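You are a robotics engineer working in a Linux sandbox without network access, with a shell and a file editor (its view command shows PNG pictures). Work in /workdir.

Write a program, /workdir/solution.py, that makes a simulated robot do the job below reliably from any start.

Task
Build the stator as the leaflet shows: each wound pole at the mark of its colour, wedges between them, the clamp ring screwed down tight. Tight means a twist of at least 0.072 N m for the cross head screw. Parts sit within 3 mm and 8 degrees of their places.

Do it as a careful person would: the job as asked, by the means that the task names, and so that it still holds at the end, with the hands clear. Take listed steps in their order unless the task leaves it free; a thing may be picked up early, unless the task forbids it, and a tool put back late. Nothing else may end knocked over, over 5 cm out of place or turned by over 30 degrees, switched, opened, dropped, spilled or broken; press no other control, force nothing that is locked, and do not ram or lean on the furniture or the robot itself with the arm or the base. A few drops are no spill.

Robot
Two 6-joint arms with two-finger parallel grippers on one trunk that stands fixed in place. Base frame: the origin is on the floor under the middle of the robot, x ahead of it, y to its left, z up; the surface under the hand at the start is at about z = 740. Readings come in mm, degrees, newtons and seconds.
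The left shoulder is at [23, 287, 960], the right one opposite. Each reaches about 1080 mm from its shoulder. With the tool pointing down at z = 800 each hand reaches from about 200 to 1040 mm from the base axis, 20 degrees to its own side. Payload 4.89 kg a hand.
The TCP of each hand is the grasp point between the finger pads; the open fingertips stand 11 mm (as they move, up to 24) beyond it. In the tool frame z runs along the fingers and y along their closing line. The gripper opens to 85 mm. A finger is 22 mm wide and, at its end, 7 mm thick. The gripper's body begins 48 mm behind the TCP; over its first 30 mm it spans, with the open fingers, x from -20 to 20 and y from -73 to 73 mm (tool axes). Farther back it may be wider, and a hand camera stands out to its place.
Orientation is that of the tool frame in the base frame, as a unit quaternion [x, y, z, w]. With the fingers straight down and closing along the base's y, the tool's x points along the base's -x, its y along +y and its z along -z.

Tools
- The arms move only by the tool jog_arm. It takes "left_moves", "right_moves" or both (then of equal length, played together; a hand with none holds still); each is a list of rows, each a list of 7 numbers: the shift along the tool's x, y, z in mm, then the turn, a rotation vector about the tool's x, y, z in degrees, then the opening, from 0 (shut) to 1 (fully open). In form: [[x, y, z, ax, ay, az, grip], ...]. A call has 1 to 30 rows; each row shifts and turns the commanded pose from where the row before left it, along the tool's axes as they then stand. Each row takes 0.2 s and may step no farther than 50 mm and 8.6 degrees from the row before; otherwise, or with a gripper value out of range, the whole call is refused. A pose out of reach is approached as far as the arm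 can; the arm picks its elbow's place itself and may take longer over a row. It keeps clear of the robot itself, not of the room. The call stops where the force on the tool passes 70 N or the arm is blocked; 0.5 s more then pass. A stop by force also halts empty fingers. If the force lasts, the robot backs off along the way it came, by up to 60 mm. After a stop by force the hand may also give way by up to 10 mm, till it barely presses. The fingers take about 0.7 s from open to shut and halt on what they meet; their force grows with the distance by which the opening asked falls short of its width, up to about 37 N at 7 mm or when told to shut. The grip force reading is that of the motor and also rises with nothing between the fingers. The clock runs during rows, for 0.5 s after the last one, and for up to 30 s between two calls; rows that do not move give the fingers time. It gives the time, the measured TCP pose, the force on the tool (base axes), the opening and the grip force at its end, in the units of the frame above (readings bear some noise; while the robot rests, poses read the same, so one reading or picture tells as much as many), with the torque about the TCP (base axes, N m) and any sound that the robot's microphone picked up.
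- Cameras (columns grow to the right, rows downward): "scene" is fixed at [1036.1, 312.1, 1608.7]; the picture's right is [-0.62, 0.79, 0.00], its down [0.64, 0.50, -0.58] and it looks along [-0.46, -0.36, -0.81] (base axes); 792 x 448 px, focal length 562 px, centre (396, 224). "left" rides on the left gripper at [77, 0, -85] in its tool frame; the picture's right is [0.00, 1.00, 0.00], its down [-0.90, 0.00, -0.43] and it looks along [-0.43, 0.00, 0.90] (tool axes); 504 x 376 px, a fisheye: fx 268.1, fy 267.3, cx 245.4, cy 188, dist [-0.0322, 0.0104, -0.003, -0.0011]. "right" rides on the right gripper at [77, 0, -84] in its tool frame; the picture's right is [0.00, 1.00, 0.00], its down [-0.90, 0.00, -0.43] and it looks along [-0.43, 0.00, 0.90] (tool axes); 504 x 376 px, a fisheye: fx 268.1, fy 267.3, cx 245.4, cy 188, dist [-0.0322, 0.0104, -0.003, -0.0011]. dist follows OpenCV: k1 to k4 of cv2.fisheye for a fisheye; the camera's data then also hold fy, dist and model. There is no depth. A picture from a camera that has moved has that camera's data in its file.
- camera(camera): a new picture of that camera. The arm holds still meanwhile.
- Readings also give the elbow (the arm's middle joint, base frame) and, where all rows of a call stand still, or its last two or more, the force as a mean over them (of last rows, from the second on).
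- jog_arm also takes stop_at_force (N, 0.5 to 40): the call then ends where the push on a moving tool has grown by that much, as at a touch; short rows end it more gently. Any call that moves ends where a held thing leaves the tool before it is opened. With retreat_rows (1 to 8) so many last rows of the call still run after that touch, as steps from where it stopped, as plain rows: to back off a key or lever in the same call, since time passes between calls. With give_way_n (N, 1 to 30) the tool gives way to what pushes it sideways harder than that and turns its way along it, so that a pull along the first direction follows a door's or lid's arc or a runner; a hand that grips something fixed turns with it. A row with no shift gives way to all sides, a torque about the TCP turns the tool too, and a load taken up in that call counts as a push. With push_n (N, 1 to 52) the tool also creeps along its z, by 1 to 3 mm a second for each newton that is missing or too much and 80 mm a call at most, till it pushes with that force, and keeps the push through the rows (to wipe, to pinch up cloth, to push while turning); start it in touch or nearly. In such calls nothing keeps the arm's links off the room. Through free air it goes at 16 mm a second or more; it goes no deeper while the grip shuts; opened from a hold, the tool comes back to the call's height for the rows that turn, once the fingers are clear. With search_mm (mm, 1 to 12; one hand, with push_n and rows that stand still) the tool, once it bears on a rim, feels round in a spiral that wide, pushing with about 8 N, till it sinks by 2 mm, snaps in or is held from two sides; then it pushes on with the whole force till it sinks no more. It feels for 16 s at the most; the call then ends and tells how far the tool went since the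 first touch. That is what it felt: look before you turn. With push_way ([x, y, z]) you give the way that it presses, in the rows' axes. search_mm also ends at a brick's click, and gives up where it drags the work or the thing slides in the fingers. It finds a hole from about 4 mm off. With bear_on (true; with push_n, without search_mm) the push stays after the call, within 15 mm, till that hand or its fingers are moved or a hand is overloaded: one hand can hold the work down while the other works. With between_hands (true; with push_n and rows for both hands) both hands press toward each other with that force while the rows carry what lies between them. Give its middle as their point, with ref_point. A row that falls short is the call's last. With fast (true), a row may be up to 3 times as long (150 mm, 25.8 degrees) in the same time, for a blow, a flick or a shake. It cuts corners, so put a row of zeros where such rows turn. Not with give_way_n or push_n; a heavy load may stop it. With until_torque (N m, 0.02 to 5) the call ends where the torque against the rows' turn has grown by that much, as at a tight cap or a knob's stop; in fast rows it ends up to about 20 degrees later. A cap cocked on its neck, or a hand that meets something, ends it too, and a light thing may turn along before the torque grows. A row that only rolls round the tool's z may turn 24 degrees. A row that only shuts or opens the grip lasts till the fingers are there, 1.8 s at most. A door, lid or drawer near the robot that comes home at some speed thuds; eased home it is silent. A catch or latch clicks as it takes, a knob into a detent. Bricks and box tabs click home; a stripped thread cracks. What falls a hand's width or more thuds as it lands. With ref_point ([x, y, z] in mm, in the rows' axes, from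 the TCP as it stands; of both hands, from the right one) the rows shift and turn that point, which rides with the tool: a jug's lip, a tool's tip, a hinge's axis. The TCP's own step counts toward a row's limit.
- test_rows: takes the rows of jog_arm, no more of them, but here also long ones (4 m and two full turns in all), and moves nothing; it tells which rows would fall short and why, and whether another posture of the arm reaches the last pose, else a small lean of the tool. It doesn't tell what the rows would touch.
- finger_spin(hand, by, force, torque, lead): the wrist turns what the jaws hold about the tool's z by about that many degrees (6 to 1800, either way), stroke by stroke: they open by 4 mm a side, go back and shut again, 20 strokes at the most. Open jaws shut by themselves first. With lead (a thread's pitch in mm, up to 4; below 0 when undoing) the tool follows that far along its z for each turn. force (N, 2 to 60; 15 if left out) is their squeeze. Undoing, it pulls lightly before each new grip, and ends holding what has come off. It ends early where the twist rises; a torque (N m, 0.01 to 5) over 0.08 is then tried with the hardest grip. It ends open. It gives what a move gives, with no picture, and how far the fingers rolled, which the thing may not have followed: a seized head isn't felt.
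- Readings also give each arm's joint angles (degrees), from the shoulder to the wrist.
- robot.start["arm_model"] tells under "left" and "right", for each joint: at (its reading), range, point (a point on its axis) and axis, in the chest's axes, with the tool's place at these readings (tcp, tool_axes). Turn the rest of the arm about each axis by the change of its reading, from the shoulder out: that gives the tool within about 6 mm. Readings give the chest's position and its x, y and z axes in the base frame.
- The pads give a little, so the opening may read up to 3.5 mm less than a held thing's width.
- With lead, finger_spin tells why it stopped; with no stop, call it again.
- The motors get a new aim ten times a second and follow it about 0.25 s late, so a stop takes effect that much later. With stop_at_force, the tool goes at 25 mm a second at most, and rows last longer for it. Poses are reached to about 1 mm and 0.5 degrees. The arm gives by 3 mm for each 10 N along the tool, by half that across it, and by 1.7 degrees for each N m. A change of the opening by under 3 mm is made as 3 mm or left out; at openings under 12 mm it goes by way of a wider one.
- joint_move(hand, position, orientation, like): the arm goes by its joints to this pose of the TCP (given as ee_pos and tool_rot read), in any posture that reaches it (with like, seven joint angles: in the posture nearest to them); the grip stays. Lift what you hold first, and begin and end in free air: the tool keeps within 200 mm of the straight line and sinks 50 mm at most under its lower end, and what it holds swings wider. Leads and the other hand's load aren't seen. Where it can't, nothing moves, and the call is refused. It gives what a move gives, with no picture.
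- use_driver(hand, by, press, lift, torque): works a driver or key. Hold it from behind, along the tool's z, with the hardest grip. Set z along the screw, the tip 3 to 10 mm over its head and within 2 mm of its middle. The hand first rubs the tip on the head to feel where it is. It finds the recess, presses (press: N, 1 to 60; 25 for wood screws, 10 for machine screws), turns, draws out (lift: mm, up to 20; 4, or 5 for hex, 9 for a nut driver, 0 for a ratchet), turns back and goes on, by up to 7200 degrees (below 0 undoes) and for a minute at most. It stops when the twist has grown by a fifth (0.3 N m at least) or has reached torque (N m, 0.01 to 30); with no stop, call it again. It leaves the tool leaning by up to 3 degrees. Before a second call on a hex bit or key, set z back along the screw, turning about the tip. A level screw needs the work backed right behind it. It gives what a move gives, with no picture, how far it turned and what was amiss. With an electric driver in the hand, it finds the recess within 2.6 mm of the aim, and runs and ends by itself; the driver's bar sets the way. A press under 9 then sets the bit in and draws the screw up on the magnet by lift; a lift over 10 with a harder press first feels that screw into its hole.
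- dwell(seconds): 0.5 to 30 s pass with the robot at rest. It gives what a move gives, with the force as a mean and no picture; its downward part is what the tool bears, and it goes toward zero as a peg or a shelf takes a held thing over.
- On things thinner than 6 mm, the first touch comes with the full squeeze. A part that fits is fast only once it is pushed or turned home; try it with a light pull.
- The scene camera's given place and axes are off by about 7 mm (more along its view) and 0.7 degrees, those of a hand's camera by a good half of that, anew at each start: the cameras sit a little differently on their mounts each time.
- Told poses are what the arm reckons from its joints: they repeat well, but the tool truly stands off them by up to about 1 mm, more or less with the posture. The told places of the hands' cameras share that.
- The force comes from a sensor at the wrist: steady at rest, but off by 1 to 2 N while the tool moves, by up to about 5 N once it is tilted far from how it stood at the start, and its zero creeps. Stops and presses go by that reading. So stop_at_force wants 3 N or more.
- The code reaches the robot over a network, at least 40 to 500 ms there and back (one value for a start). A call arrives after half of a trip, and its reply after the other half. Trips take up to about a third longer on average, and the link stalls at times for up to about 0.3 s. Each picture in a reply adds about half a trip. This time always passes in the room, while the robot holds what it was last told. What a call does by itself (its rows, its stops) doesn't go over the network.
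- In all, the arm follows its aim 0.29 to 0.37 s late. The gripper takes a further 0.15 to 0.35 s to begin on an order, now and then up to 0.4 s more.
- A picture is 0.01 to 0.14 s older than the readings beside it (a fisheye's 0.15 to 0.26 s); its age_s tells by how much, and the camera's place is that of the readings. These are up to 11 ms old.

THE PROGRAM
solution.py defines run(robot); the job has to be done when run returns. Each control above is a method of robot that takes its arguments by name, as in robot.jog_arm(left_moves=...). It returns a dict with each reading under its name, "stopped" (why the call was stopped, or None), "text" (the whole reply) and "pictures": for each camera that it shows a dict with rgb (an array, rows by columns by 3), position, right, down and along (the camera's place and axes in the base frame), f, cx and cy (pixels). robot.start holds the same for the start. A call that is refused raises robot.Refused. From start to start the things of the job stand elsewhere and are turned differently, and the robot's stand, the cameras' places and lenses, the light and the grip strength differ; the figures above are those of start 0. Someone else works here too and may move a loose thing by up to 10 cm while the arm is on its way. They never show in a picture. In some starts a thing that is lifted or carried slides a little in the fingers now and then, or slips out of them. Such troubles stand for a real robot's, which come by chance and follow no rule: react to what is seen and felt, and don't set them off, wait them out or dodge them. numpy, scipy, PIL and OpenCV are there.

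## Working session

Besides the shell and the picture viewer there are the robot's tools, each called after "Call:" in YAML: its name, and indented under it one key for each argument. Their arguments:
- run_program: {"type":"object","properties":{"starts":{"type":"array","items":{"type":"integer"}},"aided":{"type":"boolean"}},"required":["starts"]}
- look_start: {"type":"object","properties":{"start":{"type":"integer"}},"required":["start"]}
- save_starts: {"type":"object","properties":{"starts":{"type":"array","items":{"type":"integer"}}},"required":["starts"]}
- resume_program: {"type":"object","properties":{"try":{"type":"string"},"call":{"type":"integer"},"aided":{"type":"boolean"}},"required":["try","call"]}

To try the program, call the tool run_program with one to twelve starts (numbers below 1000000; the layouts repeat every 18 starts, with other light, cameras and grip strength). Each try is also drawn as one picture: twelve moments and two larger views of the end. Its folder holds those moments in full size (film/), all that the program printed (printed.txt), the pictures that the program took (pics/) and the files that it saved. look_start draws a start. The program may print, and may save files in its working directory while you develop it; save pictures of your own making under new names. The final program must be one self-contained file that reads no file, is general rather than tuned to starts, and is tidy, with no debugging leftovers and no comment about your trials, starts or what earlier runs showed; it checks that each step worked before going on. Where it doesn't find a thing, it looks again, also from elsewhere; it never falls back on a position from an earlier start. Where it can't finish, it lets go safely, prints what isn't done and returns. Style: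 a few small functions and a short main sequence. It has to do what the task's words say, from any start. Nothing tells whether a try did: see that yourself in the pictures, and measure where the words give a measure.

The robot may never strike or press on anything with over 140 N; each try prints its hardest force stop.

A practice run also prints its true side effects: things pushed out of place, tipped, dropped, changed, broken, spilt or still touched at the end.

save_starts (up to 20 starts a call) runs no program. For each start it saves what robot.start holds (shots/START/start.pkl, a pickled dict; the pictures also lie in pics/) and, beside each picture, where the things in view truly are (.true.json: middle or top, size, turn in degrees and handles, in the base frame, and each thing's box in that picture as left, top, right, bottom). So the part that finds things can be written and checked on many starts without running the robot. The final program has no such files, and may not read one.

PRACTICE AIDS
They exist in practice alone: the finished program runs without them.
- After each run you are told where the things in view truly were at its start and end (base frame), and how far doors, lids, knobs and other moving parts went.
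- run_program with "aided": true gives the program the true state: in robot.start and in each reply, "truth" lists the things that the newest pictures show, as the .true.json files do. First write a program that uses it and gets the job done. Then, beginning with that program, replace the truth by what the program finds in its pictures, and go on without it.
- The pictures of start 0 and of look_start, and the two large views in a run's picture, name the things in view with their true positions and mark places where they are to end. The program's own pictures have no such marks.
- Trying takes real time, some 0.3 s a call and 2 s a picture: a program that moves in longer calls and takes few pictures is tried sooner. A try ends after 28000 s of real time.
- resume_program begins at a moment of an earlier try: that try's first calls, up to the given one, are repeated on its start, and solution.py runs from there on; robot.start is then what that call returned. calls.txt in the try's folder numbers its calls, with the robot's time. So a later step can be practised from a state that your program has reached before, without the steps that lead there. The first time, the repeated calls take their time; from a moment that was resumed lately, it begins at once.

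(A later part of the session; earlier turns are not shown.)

```bash
cd /workdir; ls; ls dev dev/src; cat dev/src/80*
```

```text
dev
pics
runs
shots
solution.py
start0
dev:
base0.py
base1.py
build.sh
data.py
debug.py
geo.py
inhand.py
lib.py
mont.py
mz.sh
pics.py
runs.py
show.py
src
sub.py
sum.sh
vis0.py

dev/src:
10_geometry.py
20_shapes.py
30_vision.py
40_arm.py
50_kinds.py
60_bench.py
70_build.py
80_screws.py
90_main.py


# ------------------------------------------------------------------ screwing

HEAD, EAR = 63.0, 53.0  # heights in the jig: a loose screw's head and the ring's ears
FREE_RUN = 1950  # how far a screw turns at least before it comes down on the ring
GRIP = DRIVER.grasps[0].after
Stroke = namedtuple("Stroke", "axis first turn")


@dataclass
class Screw:
    head: np.ndarray
    turned: float = 0.0
    holds: int = 0  # how many strokes in a row it has withstood


def driver_at(tip, axis, yaw):
    return moved(axis @ pose(yaw=yaw), tip)


def best_stroke(arm, head, relief):
    """The lean, first yaw and turn of the longest stroke that the arm can make on a screw."""
    outward = heading(head - arm.base)
    yaws, strokes = np.arange(-200, 201, 5), []
    for lean in (0, 2, 4, 6, 8):
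        axis = pose(yaw=outward, pitch=-lean)
        tools = [driver_at(head - 5 * UP, axis, yaw) @ GRIP for yaw in yaws]
        free = [arm.reaches(T, 2) and arm.reaches(moved(T, 20 * UP), -3) and arm.clearance(T, relief, 32) > 5
                for T in tools]
        for turn in (195, 105):
            firsts = [yaws[k] for k in range(turn // 5, len(free)) if all(free[k - turn // 5:k + 1])]
            if firsts:
                strokes.append((Stroke(axis, firsts[len(firsts) // 2], turn), turn - 20 * lean))
    return best_of(strokes)[0]


def driver_plan(bench, heads):
    """The nearest arm that reaches all the screws with the driver, and how it takes the driver."""
    driver, relief = bench.driver, bench.relief(but=bench.driver)
    for arm in sorted(bench.arms, key=lambda arm: gap(arm.base, place(driver.pose))):
        takes = [plan for plan in (Plan(arm, grasp, driver.pose) for grasp in DRIVER.grasps)
                 if can_take(plan, driver, relief) and arm.reaches(moved(driver.pose @ plan.grasp.before, 90 * UP), 3)]
        if takes and all(best_stroke(arm, head, relief) for head in heads):
            return min(takes, key=lambda plan: np.abs(arm.posture(driver.pose @ plan.grasp.before)[0][4:]).sum())
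    return None


def tip_of(arm):
    return place(arm.pose @ arm.held)


def set_tip(arm, head, stroke):
    """Lowers the driver onto a screw's head; tells whether it stands on it."""
    over = head + 3 * UP
    arm.line(driver_at(over, stroke.axis, stroke.first) @ inv(arm.held))
    for _ in range(4):
        if gap(over, tip_of(arm)) > 0.6:
            arm.line(moved(arm.pose, over - tip_of(arm)))
    return arm.lower(tip_of(arm)[2] - TABLE - EAR + 4, 1.0, 3) and tip_of(arm)[2] > TABLE + EAR + 0.5


def turn_screw(arm, head, stroke, careful):
    """One stroke, which also rights the driver in the fingers; tells whether the screw held against it."""
    count, tip = int(np.ceil(stroke.turn / 8.15)), np.r_[head[:2], tip_of(arm)[2]]
    grip = apply(inv(arm.held), (0, 0, 6))
    askew = step_between(arm.held, inv(GRIP))[3:] * (1, 1, 0)
    helds = [arm.held @ pose(grip) @ nudges(np.r_[0, 0, 0, askew * k / count]) @ pose(-grip) for k in range(count + 1)]
    twists, size = [arm.read("torque")[2]], 2 if careful else count
    for first in range(0, count, size):
        tip[2], last = tip_of(arm)[2], min(first + size, count)
        poses = [driver_at(tip, stroke.axis, stroke.first - stroke.turn * k / count) @ inv(helds[k])
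                 for k in range(first + 1, last + 1)]
        stopped = arm.play(poses, push_n=10, push_way=(-arm.held[:3, 2]).tolist(), until_torque=0.5)
        arm.held = helds[last]
        twists.append(arm.read("torque")[2])
        if stopped or careful and twists[-1] - min(twists[-3:]) > 0.25:
            arm.line(arm.pose @ arm.held @ pose(yaw=8) @ inv(arm.held))
            return True
    return False


def swing_back(arm, head, stroke):
    """Lifts the tip off the screw and turns back to where a stroke begins."""
    arm.line(moved(arm.pose, (head[2] + 16 - tip_of(arm)[2]) * UP))
    behind = (stroke.first - heading((inv(stroke.axis) @ arm.pose @ arm.held)[:, 0]) + 60) % 360 - 60
    yaws = stroke.first - np.linspace(behind, 0, int(abs(behind) / 8) + 2)[1:]
    arm.play([driver_at(head + 12 * UP, stroke.axis, yaw) @ inv(arm.held) for yaw in yaws])


def sits_well(arm):
    """Whether the driver's handle still lies near the middle of the pads."""
    across, _, height = apply(inv(arm.held), (0, 0, 6))
    return abs(across) < 10 and 160 < height < 186


def drive_screw(bench, arm, screw):
    """Turns a screw, stroke by stroke, till it has twice held against the driver or that needs a new grip."""
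    relief, misses = bench.relief(but=arm.thing), 0
    stroke = best_stroke(arm, screw.head, relief)
    arm.travel(driver_at(screw.head + 16 * UP, stroke.axis, stroke.first) @ inv(arm.held), relief)
    head = screw.head + seeming_shift(bench, see_held(arm))
    while screw.holds < 2 and sits_well(arm):
        if screw.turned > 3 * FREE_RUN or misses > 4:
            raise Failure("a screw does not get tight")
        if set_tip(arm, head, stroke):
            held = turn_screw(arm, head, stroke, screw.holds or screw.turned + stroke.turn > FREE_RUN)
            screw.holds, screw.turned, misses = screw.holds + 1 if held else 0, screw.turned + stroke.turn - 15, 0
        else:
            misses += 1
        swing_back(arm, head, stroke)
        see_held(arm)


def pick_up_driver(bench):
    """Puts the fallen driver into its stand, or turns it on the table so that a hand can."""
    driver, relief = bench.driver, bench.relief(but=bench.driver)
    seats = turns(place(bench.stand.pose), pose(DRIVER.stands * UP))

    def to_stand(thing):
        return next(plans(bench, thing, seats, DRIVER.descent, relief), None)

    plan = approach(bench, driver, lambda: to_stand(driver) or lay_anew(bench, driver, relief, to_stand))
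    take(driver, plan)
    driver.pose = plan.goal
    if driver.lies:
        return set_down(bench, plan)
    put_back(bench, plan.arm)


def find_stand(bench, view):
    """Finds the stand by itself, as the driver may lean in it."""
    guess = pose(np.r_[place(bench.driver.pose)[:2], TABLE])
    T, score = fit(STAND.shape, guess, [view], (15, 15, 0, 0, 0, 0))
    if bench.driver.lies or score < STAND.sure:
        raise Failure("the driver is not in its stand")
    bench.stand.pose = T


def use_driver(bench, screws):
    """Takes the driver from its stand, works on the screws while it sits well, and puts it back."""
    driver = bench.driver
    if driver.lies:
        return pick_up_driver(bench)
    plan = approach(bench, driver, lambda: driver_plan(bench, [screw.head for screw in screws]))
    arm = plan.arm
    find_stand(bench, arm.look())
    take(driver, plan)
    driver.pose[:2, 3] = place(bench.stand.pose)[:2]
    see_held(arm)
    if not sits_well(arm):
        raise Failure("the driver sits badly in the fingers")
    while screws and sits_well(arm):
        drive_screw(bench, arm, screws[0])
        if screws[0].holds == 2:
            bench.tight += 1
            screws.pop(0)
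    put_back(bench, arm)


def tighten_screws(bench):
    screws = [Screw(apply(bench.jig, polar(LUG_RADIUS, a, HEAD))) for a in LUG_ANGLES]
    persist(bench, DRIVER, lambda: use_driver(bench, screws), lambda: not screws and not bench.driver.lies)
```

```bash
cd /workdir; cat dev/src/70*; cat dev/src/90*
```

```text
# ------------------------------------------------------------------ putting parts in

def approach(bench, thing, choose):
    """Brings a hand before the thing and finds its exact pose; gives the plan chosen from there."""
    kind, viewer = thing.kind, None
    for _ in range(4):
        plan = choose()
        if plan is None:
            raise Failure(f"no hand can take the {kind.name} where it is needed")
        arm, before = plan.arm, backed(thing.pose @ plan.grasp.before, 50)
        way = step_between(arm.pose, before)
        if arm is viewer and norm(way[:3]) < 20 and norm(way[3:]) < 20:
            return plan
        bench.call(arm)
        arm.fingers(plan.grasp.width + kind.play)
        arm.travel(before, bench.relief())
        viewer = arm
        spans = (3, 3, 0, 0, 0, 3) if thing.lies else (15, 15, 0, 0, 0, kind.turn)
        T, score = fit(thing.looks, thing.pose, [arm.look()], spans)
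        if score < kind.sure:
            bench.blanks.append(thing.middle)
            raise Failure(f"the {kind.name} is not where it was")
        thing.pose = T
    return plan


def take(thing, plan):
    """Grips the thing and lifts it clear of where it stood."""
    arm, grasp, goal = plan.arm, plan.grasp, thing.pose @ plan.grasp.before
    arm.fingers(grasp.width + thing.kind.play)
    arm.line(backed(goal, 25))
    touched = arm.line(goal, 3, stop_at_force=5)
    if not touched:
        arm.settle(goal)
        if thing.lies and thing.kind in HOLDERS:  # a thin part is taken with the fingertips on the ground
            arm.lower(6, 1)
    if not touched or thing.lies and norm(place(arm.pose) - place(goal)) < 5:
        arm.fingers(0)
        if max(grasp.width - 5, 0.7 * grasp.width) < arm.width < grasp.width + 3:
            arm.thing, arm.held = thing, nudges(step_between(arm.pose, goal) * (1, 0, 1, 0, 1, 0)) @ inv(grasp.after)
            thing.pose = goal @ inv(grasp.after)
            arm.line(moved(arm.pose, (80 if thing.kind is DRIVER else 25) * UP), 10)
            return
    arm.fingers(grasp.width + thing.kind.play)
    arm.line(backed(arm.pose, 50))
    raise Failure(f"the fingers did not get round the {thing.kind.name}")


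def see_held(arm):
    """Looks how the thing sits in the fingers; gives the view."""
    view, expected, kind = arm.look(), arm.pose @ arm.held, arm.thing.kind
    pads = pose(apply(arm.pose, (0, 0, finger_length(arm.width) - 6)), heading(arm.pose[:, 1]) - 90)
    if kind is DRIVER:
        shape, near, lead = DRIVER_MARKS, (1, 0.5, 1, 3, 1, 0), 0.005
    else:
        shape, near, lead = kind.shape, (1.5, 1.5, 0, 0, 0, 0), 0.04
    T, best = fit(shape, expected, [view], near, pads)
    centred = nudged(expected, step_between(pads, T @ inv(expected) @ pads) * (0, 1, 0, 1, 0, 0), pads)
    for spans in kind.slides:
        slid, score = fit(shape, centred, [view], spans, pads)
        if score > best + lead:
            T, best = slid, score
    arm.held = inv(arm.pose) @ T
    return view


def seeming_shift(bench, view):
    """How far off the jig stands by this hand's reckoning; the ring, once it is on, stands for it."""
    mark = next((thing for thing in bench.fixed if thing.kind is RING), bench.fixed[0])
    T, score = fit(mark.kind.shape, mark.pose, [view], (2.5, 2.5, 0, 0, 0, 0))
    shift = place(T) - place(mark.pose)
    return shift if score > 0.42 and norm(shift) < 3.5 else np.zeros(3)


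def set_in(bench, arm, goal, descent):
    """Lowers the held thing into its place, trying round about where it catches, and lets go."""
    kind = arm.thing.kind
    arm.travel(moved(goal, descent.entry * UP) @ inv(arm.held), bench.relief(but=arm.thing))
    for offset in [0 * UP] * 2 + [polar(radius, a) for radius in (1.5, 3) for a in (0, 180, 120, 300, 240, 60)]:
        view = see_held(arm)
        shift = seeming_shift(bench, view) if gap(place(goal), place(bench.jig)) < 90 else 0
        put = moved(goal, offset + shift) @ inv(arm.held)
        arm.line(moved(put, (descent.bite + 4) * UP))
        arm.settle(moved(put, (descent.bite + 4) * UP))
        arm.lower(descent.bite + 4 - (descent.drop or -3))
        for _ in range(descent.feels):
            if arm.pose[2, 3] - put[2, 3] > descent.caught:
                arm.feel_down()
        if arm.pose[2, 3] - put[2, 3] <= descent.caught:
            arm.thing.pose = goal
            return release(arm)
        arm.line(moved(arm.pose, (put[2, 3] + descent.entry - arm.pose[2, 3]) * UP), 10)
    raise Failure(f"the {kind.name} does not go in")


def release(arm):
    arm.fingers(arm.width + arm.thing.kind.slack)
    arm.line(moved(arm.pose, 25 * UP))
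    arm.line(backed(arm.pose, 25))


def set_down(bench, plan):
    """Sets the held thing on the table, and looks how it has come to rest unless it stands there firmly."""
    thing = plan.arm.thing
    set_in(bench, plan.arm, plan.goal, SET_DOWN)
    if thing.fell and not bench.examine(thing):
        raise Failure(f"the {thing.kind.name} did not stay where it was put")


def put_back(bench, arm):
    thing = arm.thing
    set_in(bench, arm, thing.pose, SET_DOWN if thing.fell else DRIVER.descent if thing.kind is DRIVER else PUT_BACK)


def press_home(arm, thing):
    """Feels for the thing's top with the shut fingers, and presses it down if it stands too high."""
    arm.fingers(0)
    hand = apply(arm.pose, hand_points(0))
    tip = hand[hand[:, 2] < hand[:, 2].min() + 1].mean(0)
    on_top = moved(arm.pose, min(apply(thing.pose, thing.kind.tops) - tip, key=norm))
    arm.line(moved(on_top, 22 * UP))
    for force in (4, 12, 25):
        arm.lower(arm.pose[2, 3] - on_top[2, 3] + 6, force=force)
        height = arm.pose[2, 3] - on_top[2, 3]
        if height < 2.5:
            break
    arm.line(moved(on_top, 30 * UP))
    if abs(height) > 3:
        raise Failure(f"the {thing.kind.name} does not sit in its place")


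def bring(bench, seats, kind):
    """Takes a part to one of the seats, which is then struck off, or to a better place on the table."""
    thing, choose = next_move(bench, kind, sum(seats, []))
    plan = approach(bench, thing, choose)
    bench.blanks.append(thing.middle)
    others = [seat for seat in seats if all(T is not plan.goal for T in seat)]
    take(thing, plan)
    if len(others) == len(seats):
        return set_down(bench, plan)
    set_in(bench, plan.arm, plan.goal, kind.descent)
    press_home(plan.arm, thing)
    seats[:] = others
    bench.loose.remove(thing)
    bench.fixed.append(thing)


def take_breath(bench, kind):
    """Empties the hands and looks over the table anew."""
    for arm in bench.arms:
        if arm.thing:
            put_back(bench, arm)
    bench.take_stock(bench.survey(), kind)


def persist(bench, kind, step, done):
    """Repeats a step with things of a kind till all is done, and looks again after each failure."""
    failed = False
    for _ in range(4 * kind.count + 20):
        try:
            if failed:
                take_breath(bench, kind)
            if done():
                return
            step()
            failed = False
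        except Failure as failure:
            print(f"Looking again: {failure}.")
            failed = True
    raise Failure("too many tries failed")


def install(bench, kind, seats):
    """Fills all the seats with parts of a kind; each seat is a list of like poses in the jig."""
    seats = [[bench.jig @ T for T in seat] for seat in seats]
    persist(bench, kind, lambda: bring(bench, seats, kind), lambda: not seats)


# ------------------------------------------------------------------ the job

def undone(bench):
    """What is still to be done, in words."""
    jobs = [f"{kind.name} ({bench.missing(kind)} to put in)" for kind in PARTS if bench.missing(kind)]
    if bench.tight < SCREW.count:
        jobs.append(f"screw ({SCREW.count - bench.tight} to tighten)")
    return ", ".join(jobs) or "putting the driver back"


def retire(bench, arm):
    """Sets down whatever the hand still holds, and draws the arm back."""
    try:
        if arm.thing:
            arm.lower(arm.pose[2, 3] - TABLE)
            release(arm)
        bench.park(arm)
    except Failure as failure:
        print(f"The {arm.name} arm stays where it is: {failure}.")


def run(robot):
    bench = Bench(robot)
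    try:
        bench.explore()
        for kind, seats in steps():
            install(bench, kind, seats)
        tighten_screws(bench)
        print("The stator is built and its screws are tight.")
    except Failure as failure:
        print(f"Stopped, as {failure}. Not done: {undone(bench)}.")
    for arm in bench.arms:
        retire(bench, arm)
```

```bash
cd /workdir; cat dev/src/40*; cat dev/debug.py; cat dev/build.sh dev/sum.sh dev/mz.sh
```

```text
# ------------------------------------------------------------------ arms

UPPER_ARM, FOREARM, STRETCH = 425.0, 392.0, 808.0  # the long links, and how far they may be stretched
OFFSET, KNUCKLE, HAND = 133.5, 100.0, 242.0  # the wrist's links: sideways, onward and out to the TCP


def pointing(yaw, tilt=0.0):
    """The tool at the origin, pointing down but for a tilt about its closing line."""
    return pose(yaw=yaw, pitch=180 - tilt)


def backed(T, distance):
    return T @ pose((0, 0, -distance))


def box_points(boxes, spacing):
    grids = [[np.linspace(a, b, int(np.ceil((b - a) / spacing)) + 1) for a, b in zip(*box)] for box in boxes]
    return np.array([point for grid in grids for point in product(*grid)])


BODY = box_points([[(-20, -73, -100), (20, 73, -48)], [(68, -14, -112), (96, 14, -84)],
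                   [(-57, -20, -120), (-28, 20, -82)], [(-38, -38, -190), (38, 38, -98)]], 20)
BALL = np.array([polar(np.cos(dip), a, -np.sin(dip)) for dip in (0, 0.5, 1.0, 1.5) for a in range(0, 360, 30)])


@lru_cache(None)
def hand_points(width):
    return np.vstack([box_points(hand_boxes(width)[:-1], 9), BODY])


class Relief:
    """How high things stand over the table, each grown by its margin."""
    CELL = 2.0

    def __init__(self, things):
        self.heights = np.full((700, 800), TABLE, np.float32)
        for margin in {thing.kind.margin for thing in things}:
            points = np.vstack([thing.points for thing in things if thing.kind.margin == margin])
            layer, size = np.zeros_like(self.heights), int(2 * margin / self.CELL) + 1
            np.maximum.at(layer, self.cells(points), points[:, 2])
            layer = cv2.dilate(layer, cv2.getStructuringElement(cv2.MORPH_ELLIPSE, (size, size)))
            self.heights = np.maximum(self.heights, layer + max(0, margin - 4))

    def cells(self, points):
        cells = np.round((points[:, :2] + (0, 800)) / self.CELL).astype(int)
        return tuple(np.clip(cells, 0, np.subtract(self.heights.shape, 1)).T)

    def clearance(self, points):
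        return (points[:, 2] - self.heights[self.cells(points)]).min()


class Arm:
    """One arm. Its posture is: swing, radius, TCP height, and the wrist's pitch, side tilt and roll."""

    def __init__(self, robot, name):
        self.robot, self.name, self.reading = robot, name, robot.start
        self.side = 1 if name == "right" else -1
        self.base = np.array([60, -420.0 * self.side, 960])
        self.mount = np.eye(4)  # where the camera truly sits, from where it is told to
        self.gains = np.ones(3)  # that undo the camera's colour cast
        self.opening = 85.0
        self.thing, self.held = None, None  # what it holds, and that thing's pose in the tool frame

    def read(self, name):
        return np.array(self.reading[f"{self.name}_{name}"], float)

    @property
    def pose(self):
        T = pose(self.read("ee_pos"))
        T[:3, :3] = Rotation.from_quat(self.read("tool_rot")).as_matrix()
        return T

    @property
    def width(self):
        return float(self.read("gripper_width"))

    def posture(self, T):
        """The postures for tool poses, and how far each stretches the arm."""
        wrist = T[..., :3, 3] - HAND * T[..., :3, 2] - self.base
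        out = np.maximum(norm(wrist[..., :2], axis=-1), OFFSET + 0.5)
        swing = np.arctan2(wrist[..., 1], wrist[..., 0]) - np.arcsin(self.side * OFFSET / out)
        ahead, left = ((np.cos(a)[..., None] * T[..., 0, :3] + np.sin(a)[..., None] * T[..., 1, :3])
                       for a in (swing, swing + np.pi / 2))
        pitch = np.arctan2(-ahead[..., 2], -T[..., 2, 2])
        radius = np.sqrt(out ** 2 - OFFSET ** 2) - KNUCKLE * np.cos(pitch)
        angles = np.degrees([swing, pitch, np.arcsin(left[..., 2]), np.arctan2(-left[..., 0], left[..., 1])])
        posture = np.stack([angles[0], radius, T[..., 2, 3], *angles[1:]], -1)
        return posture, np.hypot(radius, wrist[..., 2] + KNUCKLE * np.sin(pitch))

    def tool_at(self, posture):
        swing, radius, height, pitch, tilt, roll = posture
        wrist = (radius + KNUCKLE * np.cos(np.radians(pitch)), self.side * OFFSET, 0)
        T = pose(self.base, swing) @ pose(wrist, 0, pitch, tilt) @ pose(yaw=roll) @ pointing(0) @ pose((0, 0, HAND))
        T[2, 3] = height
        return T

    def reaches(self, T, spare=0):
        posture, stretch = self.posture(T)
        radius, roll, down = posture[..., 1], posture[..., 5], -T[..., 2, 2]
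        return (stretch < STRETCH - spare) & (radius > 130) & (abs(roll) < 171 - spare) & (down > 0.55)

    def points(self, T, width):
        """Points on the hand, the wrist and the forearm."""
        (swing, radius, _, pitch, _, _), stretch = self.posture(T)
        wrist = place(backed(T, HAND))
        knuckle = wrist - KNUCKLE * pose(yaw=swing, pitch=pitch)[:3, 0]
        forearm = self.base + polar(radius, swing, knuckle[2] - self.base[2])
        bend = np.arccos(min(1, (stretch ** 2 + FOREARM ** 2 - UPPER_ARM ** 2) / (2 * FOREARM * stretch)))
        rise = bend - np.arctan2(knuckle[2] - self.base[2], radius)
        to_elbow = polar(-np.cos(rise), swing, np.sin(rise))
        balls = [wrist, knuckle, (knuckle + forearm) / 2, forearm, forearm + 70 * to_elbow, forearm + 140 * to_elbow]
        return np.vstack([apply(T, hand_points(round(width)))] + [centre + 48 * BALL for centre in balls])

    def clearance(self, T, relief, width):
        return relief.clearance(self.points(T, width))

    def sweep(self, a, b):
        """Tool poses from posture a to posture b, each within a row's step of the one before."""
        count = 1
        while norm(b - a) > 0.01:
            poses = [self.tool_at(a + (b - a) * k / count) for k in range(count + 1)]
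            steps = np.array([step_between(A, B) for A, B in zip(poses, poses[1:])])
            excess = max(norm(steps[:, :3], axis=1).max() / 42, norm(steps[:, 3:], axis=1).max() / 8)
            if excess <= 1:
                return poses[1:]
            count = int(count * excess) + 1
        return []

    def route(self, goal, relief):
        """Legs that lead up, over and down to the goal, clear of all things."""
        def clearance(T):
            return relief.clearance(np.vstack([self.points(T, self.width), apply(T, load)]))

        load = apply(self.held, self.thing.kind.shape.points) if self.thing else np.zeros((0, 3))
        start, end = (self.posture(T)[0] for T in (self.pose, goal))
        needs = [min(clearance(self.pose), 8) - 1, 8, min(clearance(goal), 8) - 1]
        low, high = sorted((start[2], end[2]))
        for rise, pull in sorted(product((0, 25, 60, 110, 170, 230, 290), (0, 40, 100, 180, 260)), key=sum):
            height, radius = max(low + rise, min(high, 930)), max(start[1], end[1]) - pull
            stops = [start, *(np.r_[p[0], min(p[1], radius), max(p[2], height), p[3:]] for p in (start, end)), end]
            legs = [self.sweep(a, b) for a, b in zip(stops, stops[1:])]
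            if all(self.reaches(T, -4) and clearance(T) >= need for leg, need in zip(legs, needs) for T in leg):
                return legs
        raise Failure(f"the {self.name} arm has no clear way")

    def jog(self, rows, **options):
        try:
            self.reading = self.robot.jog_arm(**{f"{self.name}_moves": rows}, **options)
        except self.robot.Refused as refusal:
            raise Failure(f"a move was refused: {refusal}") from refusal
        if self.thing and (self.width < 3 or "left the tool" in (self.reading["stopped"] or "")):
            thing, self.thing = self.thing, None
            raise Failure(f"the {thing.kind.name} slipped out of the fingers")
        return bool(self.reading["stopped"])

    def play(self, poses, step=45.0, **options):
        """Takes the tool straight from pose to pose; tells whether something stopped it."""
        rows = []
        for A, B in zip([self.pose, *poses], poses):
            way = step_between(A, B)
            count = int(max(norm(way[:3]) / step, norm(way[3:]) / 8.4)) + 1
            stops = nudges(np.outer(np.linspace(0, 1, count + 1), way))
            rows += [[*step_between(a, b).tolist(), self.opening / 85] for a, b in zip(stops, stops[1:])]
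        for first in range(0, len(rows), 30):
            if self.jog(rows[first:first + 30], **options):
                return True
        return False

    def line(self, goal, step=25.0, **options):
        return self.play([goal], step, **options)

    def settle(self, goal):
        """Goes straight to a near pose, and again while the reading is off."""
        for _ in range(3):
            miss = step_between(self.pose, goal)
            if gap(place(self.pose), place(goal)) > 0.6 or norm(miss[:3]) > 1.2 or norm(miss[3:]) > 0.6:
                self.line(goal)

    def travel(self, goal, relief):
        for leg in self.route(goal, relief):
            if self.play(leg):
                raise Failure(f"the {self.name} arm was stopped on its way")

    def lower(self, depth, step=2.0, force=4):
        """Goes down by depth at most; tells whether it touched something."""
        return self.line(moved(self.pose, -depth * UP), step, stop_at_force=force)

    def feel_down(self):
        """Feels round for the opening that the held thing has missed, and pushes it down that."""
        self.jog([[0.0] * 7] * 3, push_n=10, search_mm=3, push_way=(-self.pose[2, :3]).tolist())

    def fingers(self, opening):
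        if opening:
            self.thing = None
        if opening != self.opening:
            self.opening = float(opening)
            self.play([self.pose])

    def look(self):
        return View(self.robot.camera(camera=self.name)["pictures"][self.name], self)



# ================================================================== DEBUG
import pickle as _pk, sys as _sys, os as _os, traceback as _tb
_D = dict(shots=0, calls=0, t=0, truth=None)
def _r(x, n=1): return np.round(np.asarray(x, float), n).tolist()
def _who(depth=2):
    f = _sys._getframe(depth); names = []
    while f and len(names) < 2:
        n = f.f_code.co_name
        if not n.startswith(('_', '<')) and n not in ('play', 'line'): names.append(n)
        f = f.f_back
    return '/'.join(names[::-1])
def _log(*a):
    with open('log.txt', 'a') as f: print(f"[{_D['calls']} {_D['t']:.0f}s]", *a, file=f)
def _watch(r, n):
    arm = _D.get('arms', {}).get(n); T = pose(r[n + '_ee_pos']); T[:3, :3] = Rotation.from_quat(r[n + '_tool_rot']).as_matrix()
    if arm is None or arm.thing is None or not r.get('truth') or arm.opening: _D['held'] = None; return
    k = arm.thing.kind; L = [t for t in r['truth'] if k.name.split()[-1] in t['name'] and k.name.split()[0] in t['name']]
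    h = _D.get('held'); c = apply(arm.held, (k.shape.points.min(0) + k.shape.points.max(0)) / 2) if h is None else h[0]
    if not L: return
    t = min(L, key=lambda t: norm(apply(inv(T), t['centre']) - c)); d = apply(inv(T), t['centre']) - c
    if h is None:
        if norm(d) < 25: _D['held'] = (c + d, t['tilt'])
    elif k is not DRIVER and (2.5 < norm(d) < 25 or r[n + '_gripper_width'] < 3):
        _log('SLID', k.name, _who(3), 'tool', _r(d), 'base', _r(T[:3, :3] @ d), 'tilt', h[1], '->', t['tilt'], 'at', t['centre'], 'w', r[n + '_gripper_width']); _D['held'] = (c + d, t['tilt'])
_ainit = Arm.__init__
def _ainit2(s, robot, name): _ainit(s, robot, name); _D.setdefault('arms', {})[name] = s
Arm.__init__ = _ainit2
_see = see_held
def see_held(arm):
    old = arm.held; v = _see(arm); d = step_between(old, arm.held)
    if arm.thing.kind is DRIVER: _log('TIP', _r(place(arm.held)), 'axis', _r(step_between(inv(GRIP), arm.held)[3:5]), 'pad', _r(apply(inv(arm.held), (0, 0, 6))))
    elif abs(d[2]) > 2 or norm(d[3:]) > 2.5: _log('NOTE seen slid', arm.thing.kind.name, _r(d))
    return v
_turn = turn_screw
def turn_screw(arm, head, stroke, careful):
    a = tip_of(arm); r = _turn(arm, head, stroke, careful)
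    t = min([t for t in _D['truth'] or [] if 'screw' in t['name']], key=lambda t: gap(t['centre'], head), default=None)
    _log('STROKE', 'tip', _r(a - head), '->', _r(tip_of(arm) - head), 'held' if r else '', t and gap(t['centre'], head) < 9 and (t['yaw'], t['foot_top_z'], _r(np.array(t['centre'][:2]) - head[:2])))
    return r
class _Robot:
    def __init__(s, robot): s.robot = robot; s.start = robot.start; s.Refused = robot.Refused
    def __getattr__(s, name):
        def call(**kw):
            r = getattr(s.robot, name)(**kw); _D['calls'] += 1; _D['t'] = r.get('time', _D['t'])
            if r.get('truth'): _D['truth'] = r['truth']
            if name != 'camera':
                n = 'left' if 'left_moves' in kw else 'right'; rows = kw.get(n + '_moves', [])
                opts = {k: v for k, v in kw.items() if k in ('push_n', 'search_mm', 'stop_at_force', 'until_torque')}
                extra = {k: v for k, v in r.items() if not k.startswith(('left', 'right', 'chest', 'text', 'time', 'truth', 'pictures', 'stopped', 'arm_model', 'stops so'))}
                with open('moves.pk', 'ab') as f: _pk.dump(dict(who=_who(), name=name, kw=kw, call=_D['calls'], r={k: v for k, v in r.items() if k not in ('pictures', 'arm_model')}), f)
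                _watch(r, n)
                _log('  mv', _who(), n[0], len(rows), opts or '', r[n + '_ee_pos'], 'F', r[n + '_contact_force'], 'Mz', r[n + '_torque'][2], 'w', r[n + '_gripper_width'], (r['stopped'] or '')[:110], extra or '')
            else: _D['pic'] = r['pictures'][kw['camera']]
            return r
        return call
_look = Arm.look
def _look2(self):
    v = _look(self); v.n = _D['shots']; _D['shots'] += 1
    p = dict(_D['pic']); p.update(tag=_who(), hand=self.name, T=self.pose, width=self.width, truth=_D['truth'], mount=self.mount, n=v.n, call=_D['calls'])
    with open('shots.pk', 'ab') as f: _pk.dump(p, f)
    return v
Arm.look = _look2
_fit = fit
def _true_near(T, shape):
    c = apply(T, (shape.points.min(0) + shape.points.max(0)) / 2)
    L = [t for t in _D['truth'] or [] if norm(np.array(t['centre']) - c) < 22]
    t = min(L, key=lambda t: norm(np.array(t['centre']) - c), default=None)
    return '' if t is None else f"| true {t['name'][:9]} d{_r(np.array(t['centre']) - c)} yaw {t['yaw']} tilt {t['tilt']} z {t['foot_top_z']}"
def fit(shape, T, views, spans, pivot=None, grain=1.0):
    R, s = _fit(shape, T, views, spans, pivot, grain); who = _who()
    if 'calibrate' not in who:
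        P = pose(place(T)) if pivot is None else pivot
        d = step_between(np.eye(4), inv(P) @ R @ inv(T) @ P); s0 = rating([v.scorer(shape, T) for v in views], T[None])[0]
        name = next((k.name for k in (*PARTS, JIG, DRIVER, LEAFLET, STAND) if k.shape is shape), 'driver' if shape is DRIVER_MARKS else 'fscrew' if shape is FALLEN_SCREW else '')
        if not ('locate' in who or 'lying' in who) or s > 0.3 and 'fallen' not in who: _log('FIT', who, name, 'pic', [v.n for v in views], f'{s0:.2f}->{s:.2f}', 'd', _r(d), 'at', _r(place(R)), round(float(np.degrees(np.arctan2(R[1, 0], R[0, 0])))), _true_near(R, shape) if 'sightings' not in who else '')
        if 'sightings' not in who:
          with open('fits.pk', 'ab') as f: _pk.dump(dict(who=who, name=name, pics=[v.n for v in views], T=T, R=R, s=s, s0=s0, spans=spans, pivot=pivot, edges=shape.edges, spots=shape.spots, boxes=shape.boxes, mount=views[0].arm.mount), f)
    return R, s
_calibrate = calibrate
def calibrate(views, jig):
    jig = _calibrate(views, jig)
    _log('CAL', _r(place(jig)), _r(np.degrees(np.arctan2(jig[1, 0], jig[0, 0])), 2), {a.name: _r(step_between(np.eye(4), a.mount), 2) + _r(a.gains, 2) for a in {v.arm for v in views}})
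    return jig
_lf = locate_fallen
def locate_fallen(guess, views):
    import time; t0 = time.process_time(); T, s = _lf(guess, views); sh = guess.kind.shape
    _log('FALLEN', guess.kind.name, 'pics', [v.n for v in views], 'guess', _r(guess.middle, 0), f'{s:.2f}', _r(sh.middle(T)), 'head', _r(heading(T[:3, 2]), 0), 'tilt', _r(np.degrees(np.arccos(np.clip(T[2, 2], -1, 1))), 0), _true_near(T, sh), f'{time.process_time() - t0:.0f}s')
    return T, s
_choose = choose_plan
def choose_plan(bench, thing, seats):
    p = _choose(bench, thing, seats)
    _log('PLAN', thing.kind.name, _r(place(thing.pose), 0), p and (p.arm.name, p.grasp.cost, _r(place(p.goal), 0), _r(p.arm.posture(thing.pose @ p.grasp.before)[0], 0)))
    return p
_finit = Failure.__init__
def _finit2(s, *a): _finit(s, *a); _log('FAILURE', *a)
Failure.__init__ = _finit2
_KINDS = {k.name: k for k in (*PARTS, JIG, DRIVER, LEAFLET, STAND, FENCE)}
def _checkpoint(bench, tag):
    st = dict(jig=bench.jig, fixed=[(t.kind.name, t.pose) for t in bench.fixed], loose=[(t.kind.name, t.pose) for t in bench.loose], layers={h: bench.chart.layer(h) for h in (0, 12)},
              arms=[(a.mount, a.opening) for a in bench.arms], gains=[a.gains for a in bench.arms], blanks=bench.blanks, holders=[(t.kind is HOLDERS[WEDGE], t.pose) for t in bench.holders], surveys=bench.surveys, D={k: _D[k] for k in ('calls', 'shots')})
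    _pk.dump(st, open(f"state{_D['calls']}.pkl", 'wb')); _log('STATE', tag)
_bring = bring
def bring(bench, seats, kind):
    _checkpoint(bench, kind.name); return _bring(bench, seats, kind)
_press = press_home
def press_home(arm, thing):
    _press(arm, thing); c = thing.kind.shape.middle(thing.pose)
    t = min([t for t in _D['truth'] or [] if thing.kind.name.split()[-1] in t['name']], key=lambda t: norm(t['centre'] - c), default=None)
    _log('SEAT', thing.kind.name, t and norm(t['centre'] - c) < 20 and (_r(t['centre'] - c), t['tilt'], t['foot_top_z']))
_tighten = tighten_screws
def tighten_screws(bench):
    _checkpoint(bench, 'driver')
    if not _os.path.exists('/workdir/dev/NODRIVER'): return _tighten(bench)
_RESUME = None
if _RESUME:
    def _explore(bench):
        st = _pk.load(open(_RESUME, 'rb')); bench.jig = st['jig']; bench.surveys = st['surveys']; _D.update(st['D'])
        bench.fixed, bench.loose = ([Thing(_KINDS[n], T) for n, T in st[k]] for k in ('fixed', 'loose'))
        bench.driver = [t for t in bench.fixed if t.kind is DRIVER][0]; bench.chart = Chart([]); bench.chart.layers = {12: st['layers'][0], **st['layers']}
        if not any(t.kind is STAND for t in bench.fixed): bench.fixed.append(Thing(STAND, moved(bench.driver.pose, -6 * UP)))
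        if not any(t.kind is FENCE for t in bench.fixed): bench.fixed.append(Thing(FENCE, bench.jig))
        bench.stand = [t for t in bench.fixed if t.kind is STAND][0]
        for a, (m, o) in zip(bench.arms, st['arms']): a.mount, a.opening = m, o
        for a, g in zip(bench.arms, st.get("gains", [])): a.gains = g
        bench.blanks = st.get("blanks", []); bench.holders = [Thing(HOLDERS[WEDGE if w else SCREW], T) for w, T in st.get("holders", [])]
    Bench.explore = _explore
    _install = install
    def install(bench, kind, seats):
        seats = [s for s in seats if not any(t.kind is kind and norm(place(t.pose) - place(bench.jig @ s[0])) < 5 for t in bench.fixed)]
        if seats: _install(bench, kind, seats)
_run = run
def run(robot):
    try: _run(_Robot(robot))
    except Exception: _log(_tb.format_exc()); raise
    import resource; _log('END', resource.getrusage(0).ru_maxrss // 1024, 'MB')
#!/bin/bash
# build.sh [final | STATEFILE [EXPERIMENT]]
cd /workdir/dev
cat src/*.py > /workdir/solution.py
if [ "$1" != final ]; then
  if [ -n "$1" ]; then sed "s#^_RESUME = None#_RESUME = '$(realpath /workdir/runs/$1)'#" debug.py >> /workdir/solution.py; else cat debug.py >> /workdir/solution.py; fi
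  [ -n "$2" ] && cat "$2" >> /workdir/solution.py
fi
python3 -c "import sys; sys.path.insert(0,'/workdir'); sys.dont_write_bytecode=True; import solution; print('ok')"
#!/bin/bash
for d in /workdir/runs/$1*; do echo "== $(basename $d)"; grep -E 'SLID|FAILURE|END|Traceback|Error|NOTE' $d/log.txt | cut -c1-330; done
#!/bin/bash
# twist profiles of the careful strokes
awk '/set_tip\/lower/{for(i=1;i<=NF;i++) if($i=="Mz") s=$(i+1); n=0} /mv .*turn_screw/{for(i=1;i<=NF;i++) if($i=="Mz") s=s" "$(i+1); if($0~/stopped/) s=s"!"; n++} /STROKE/{ if(n>1) {t=$0; sub(/STROKE tip/,"",t); print s "  || " t} }' $1/log.txt | cut -c1-210
```

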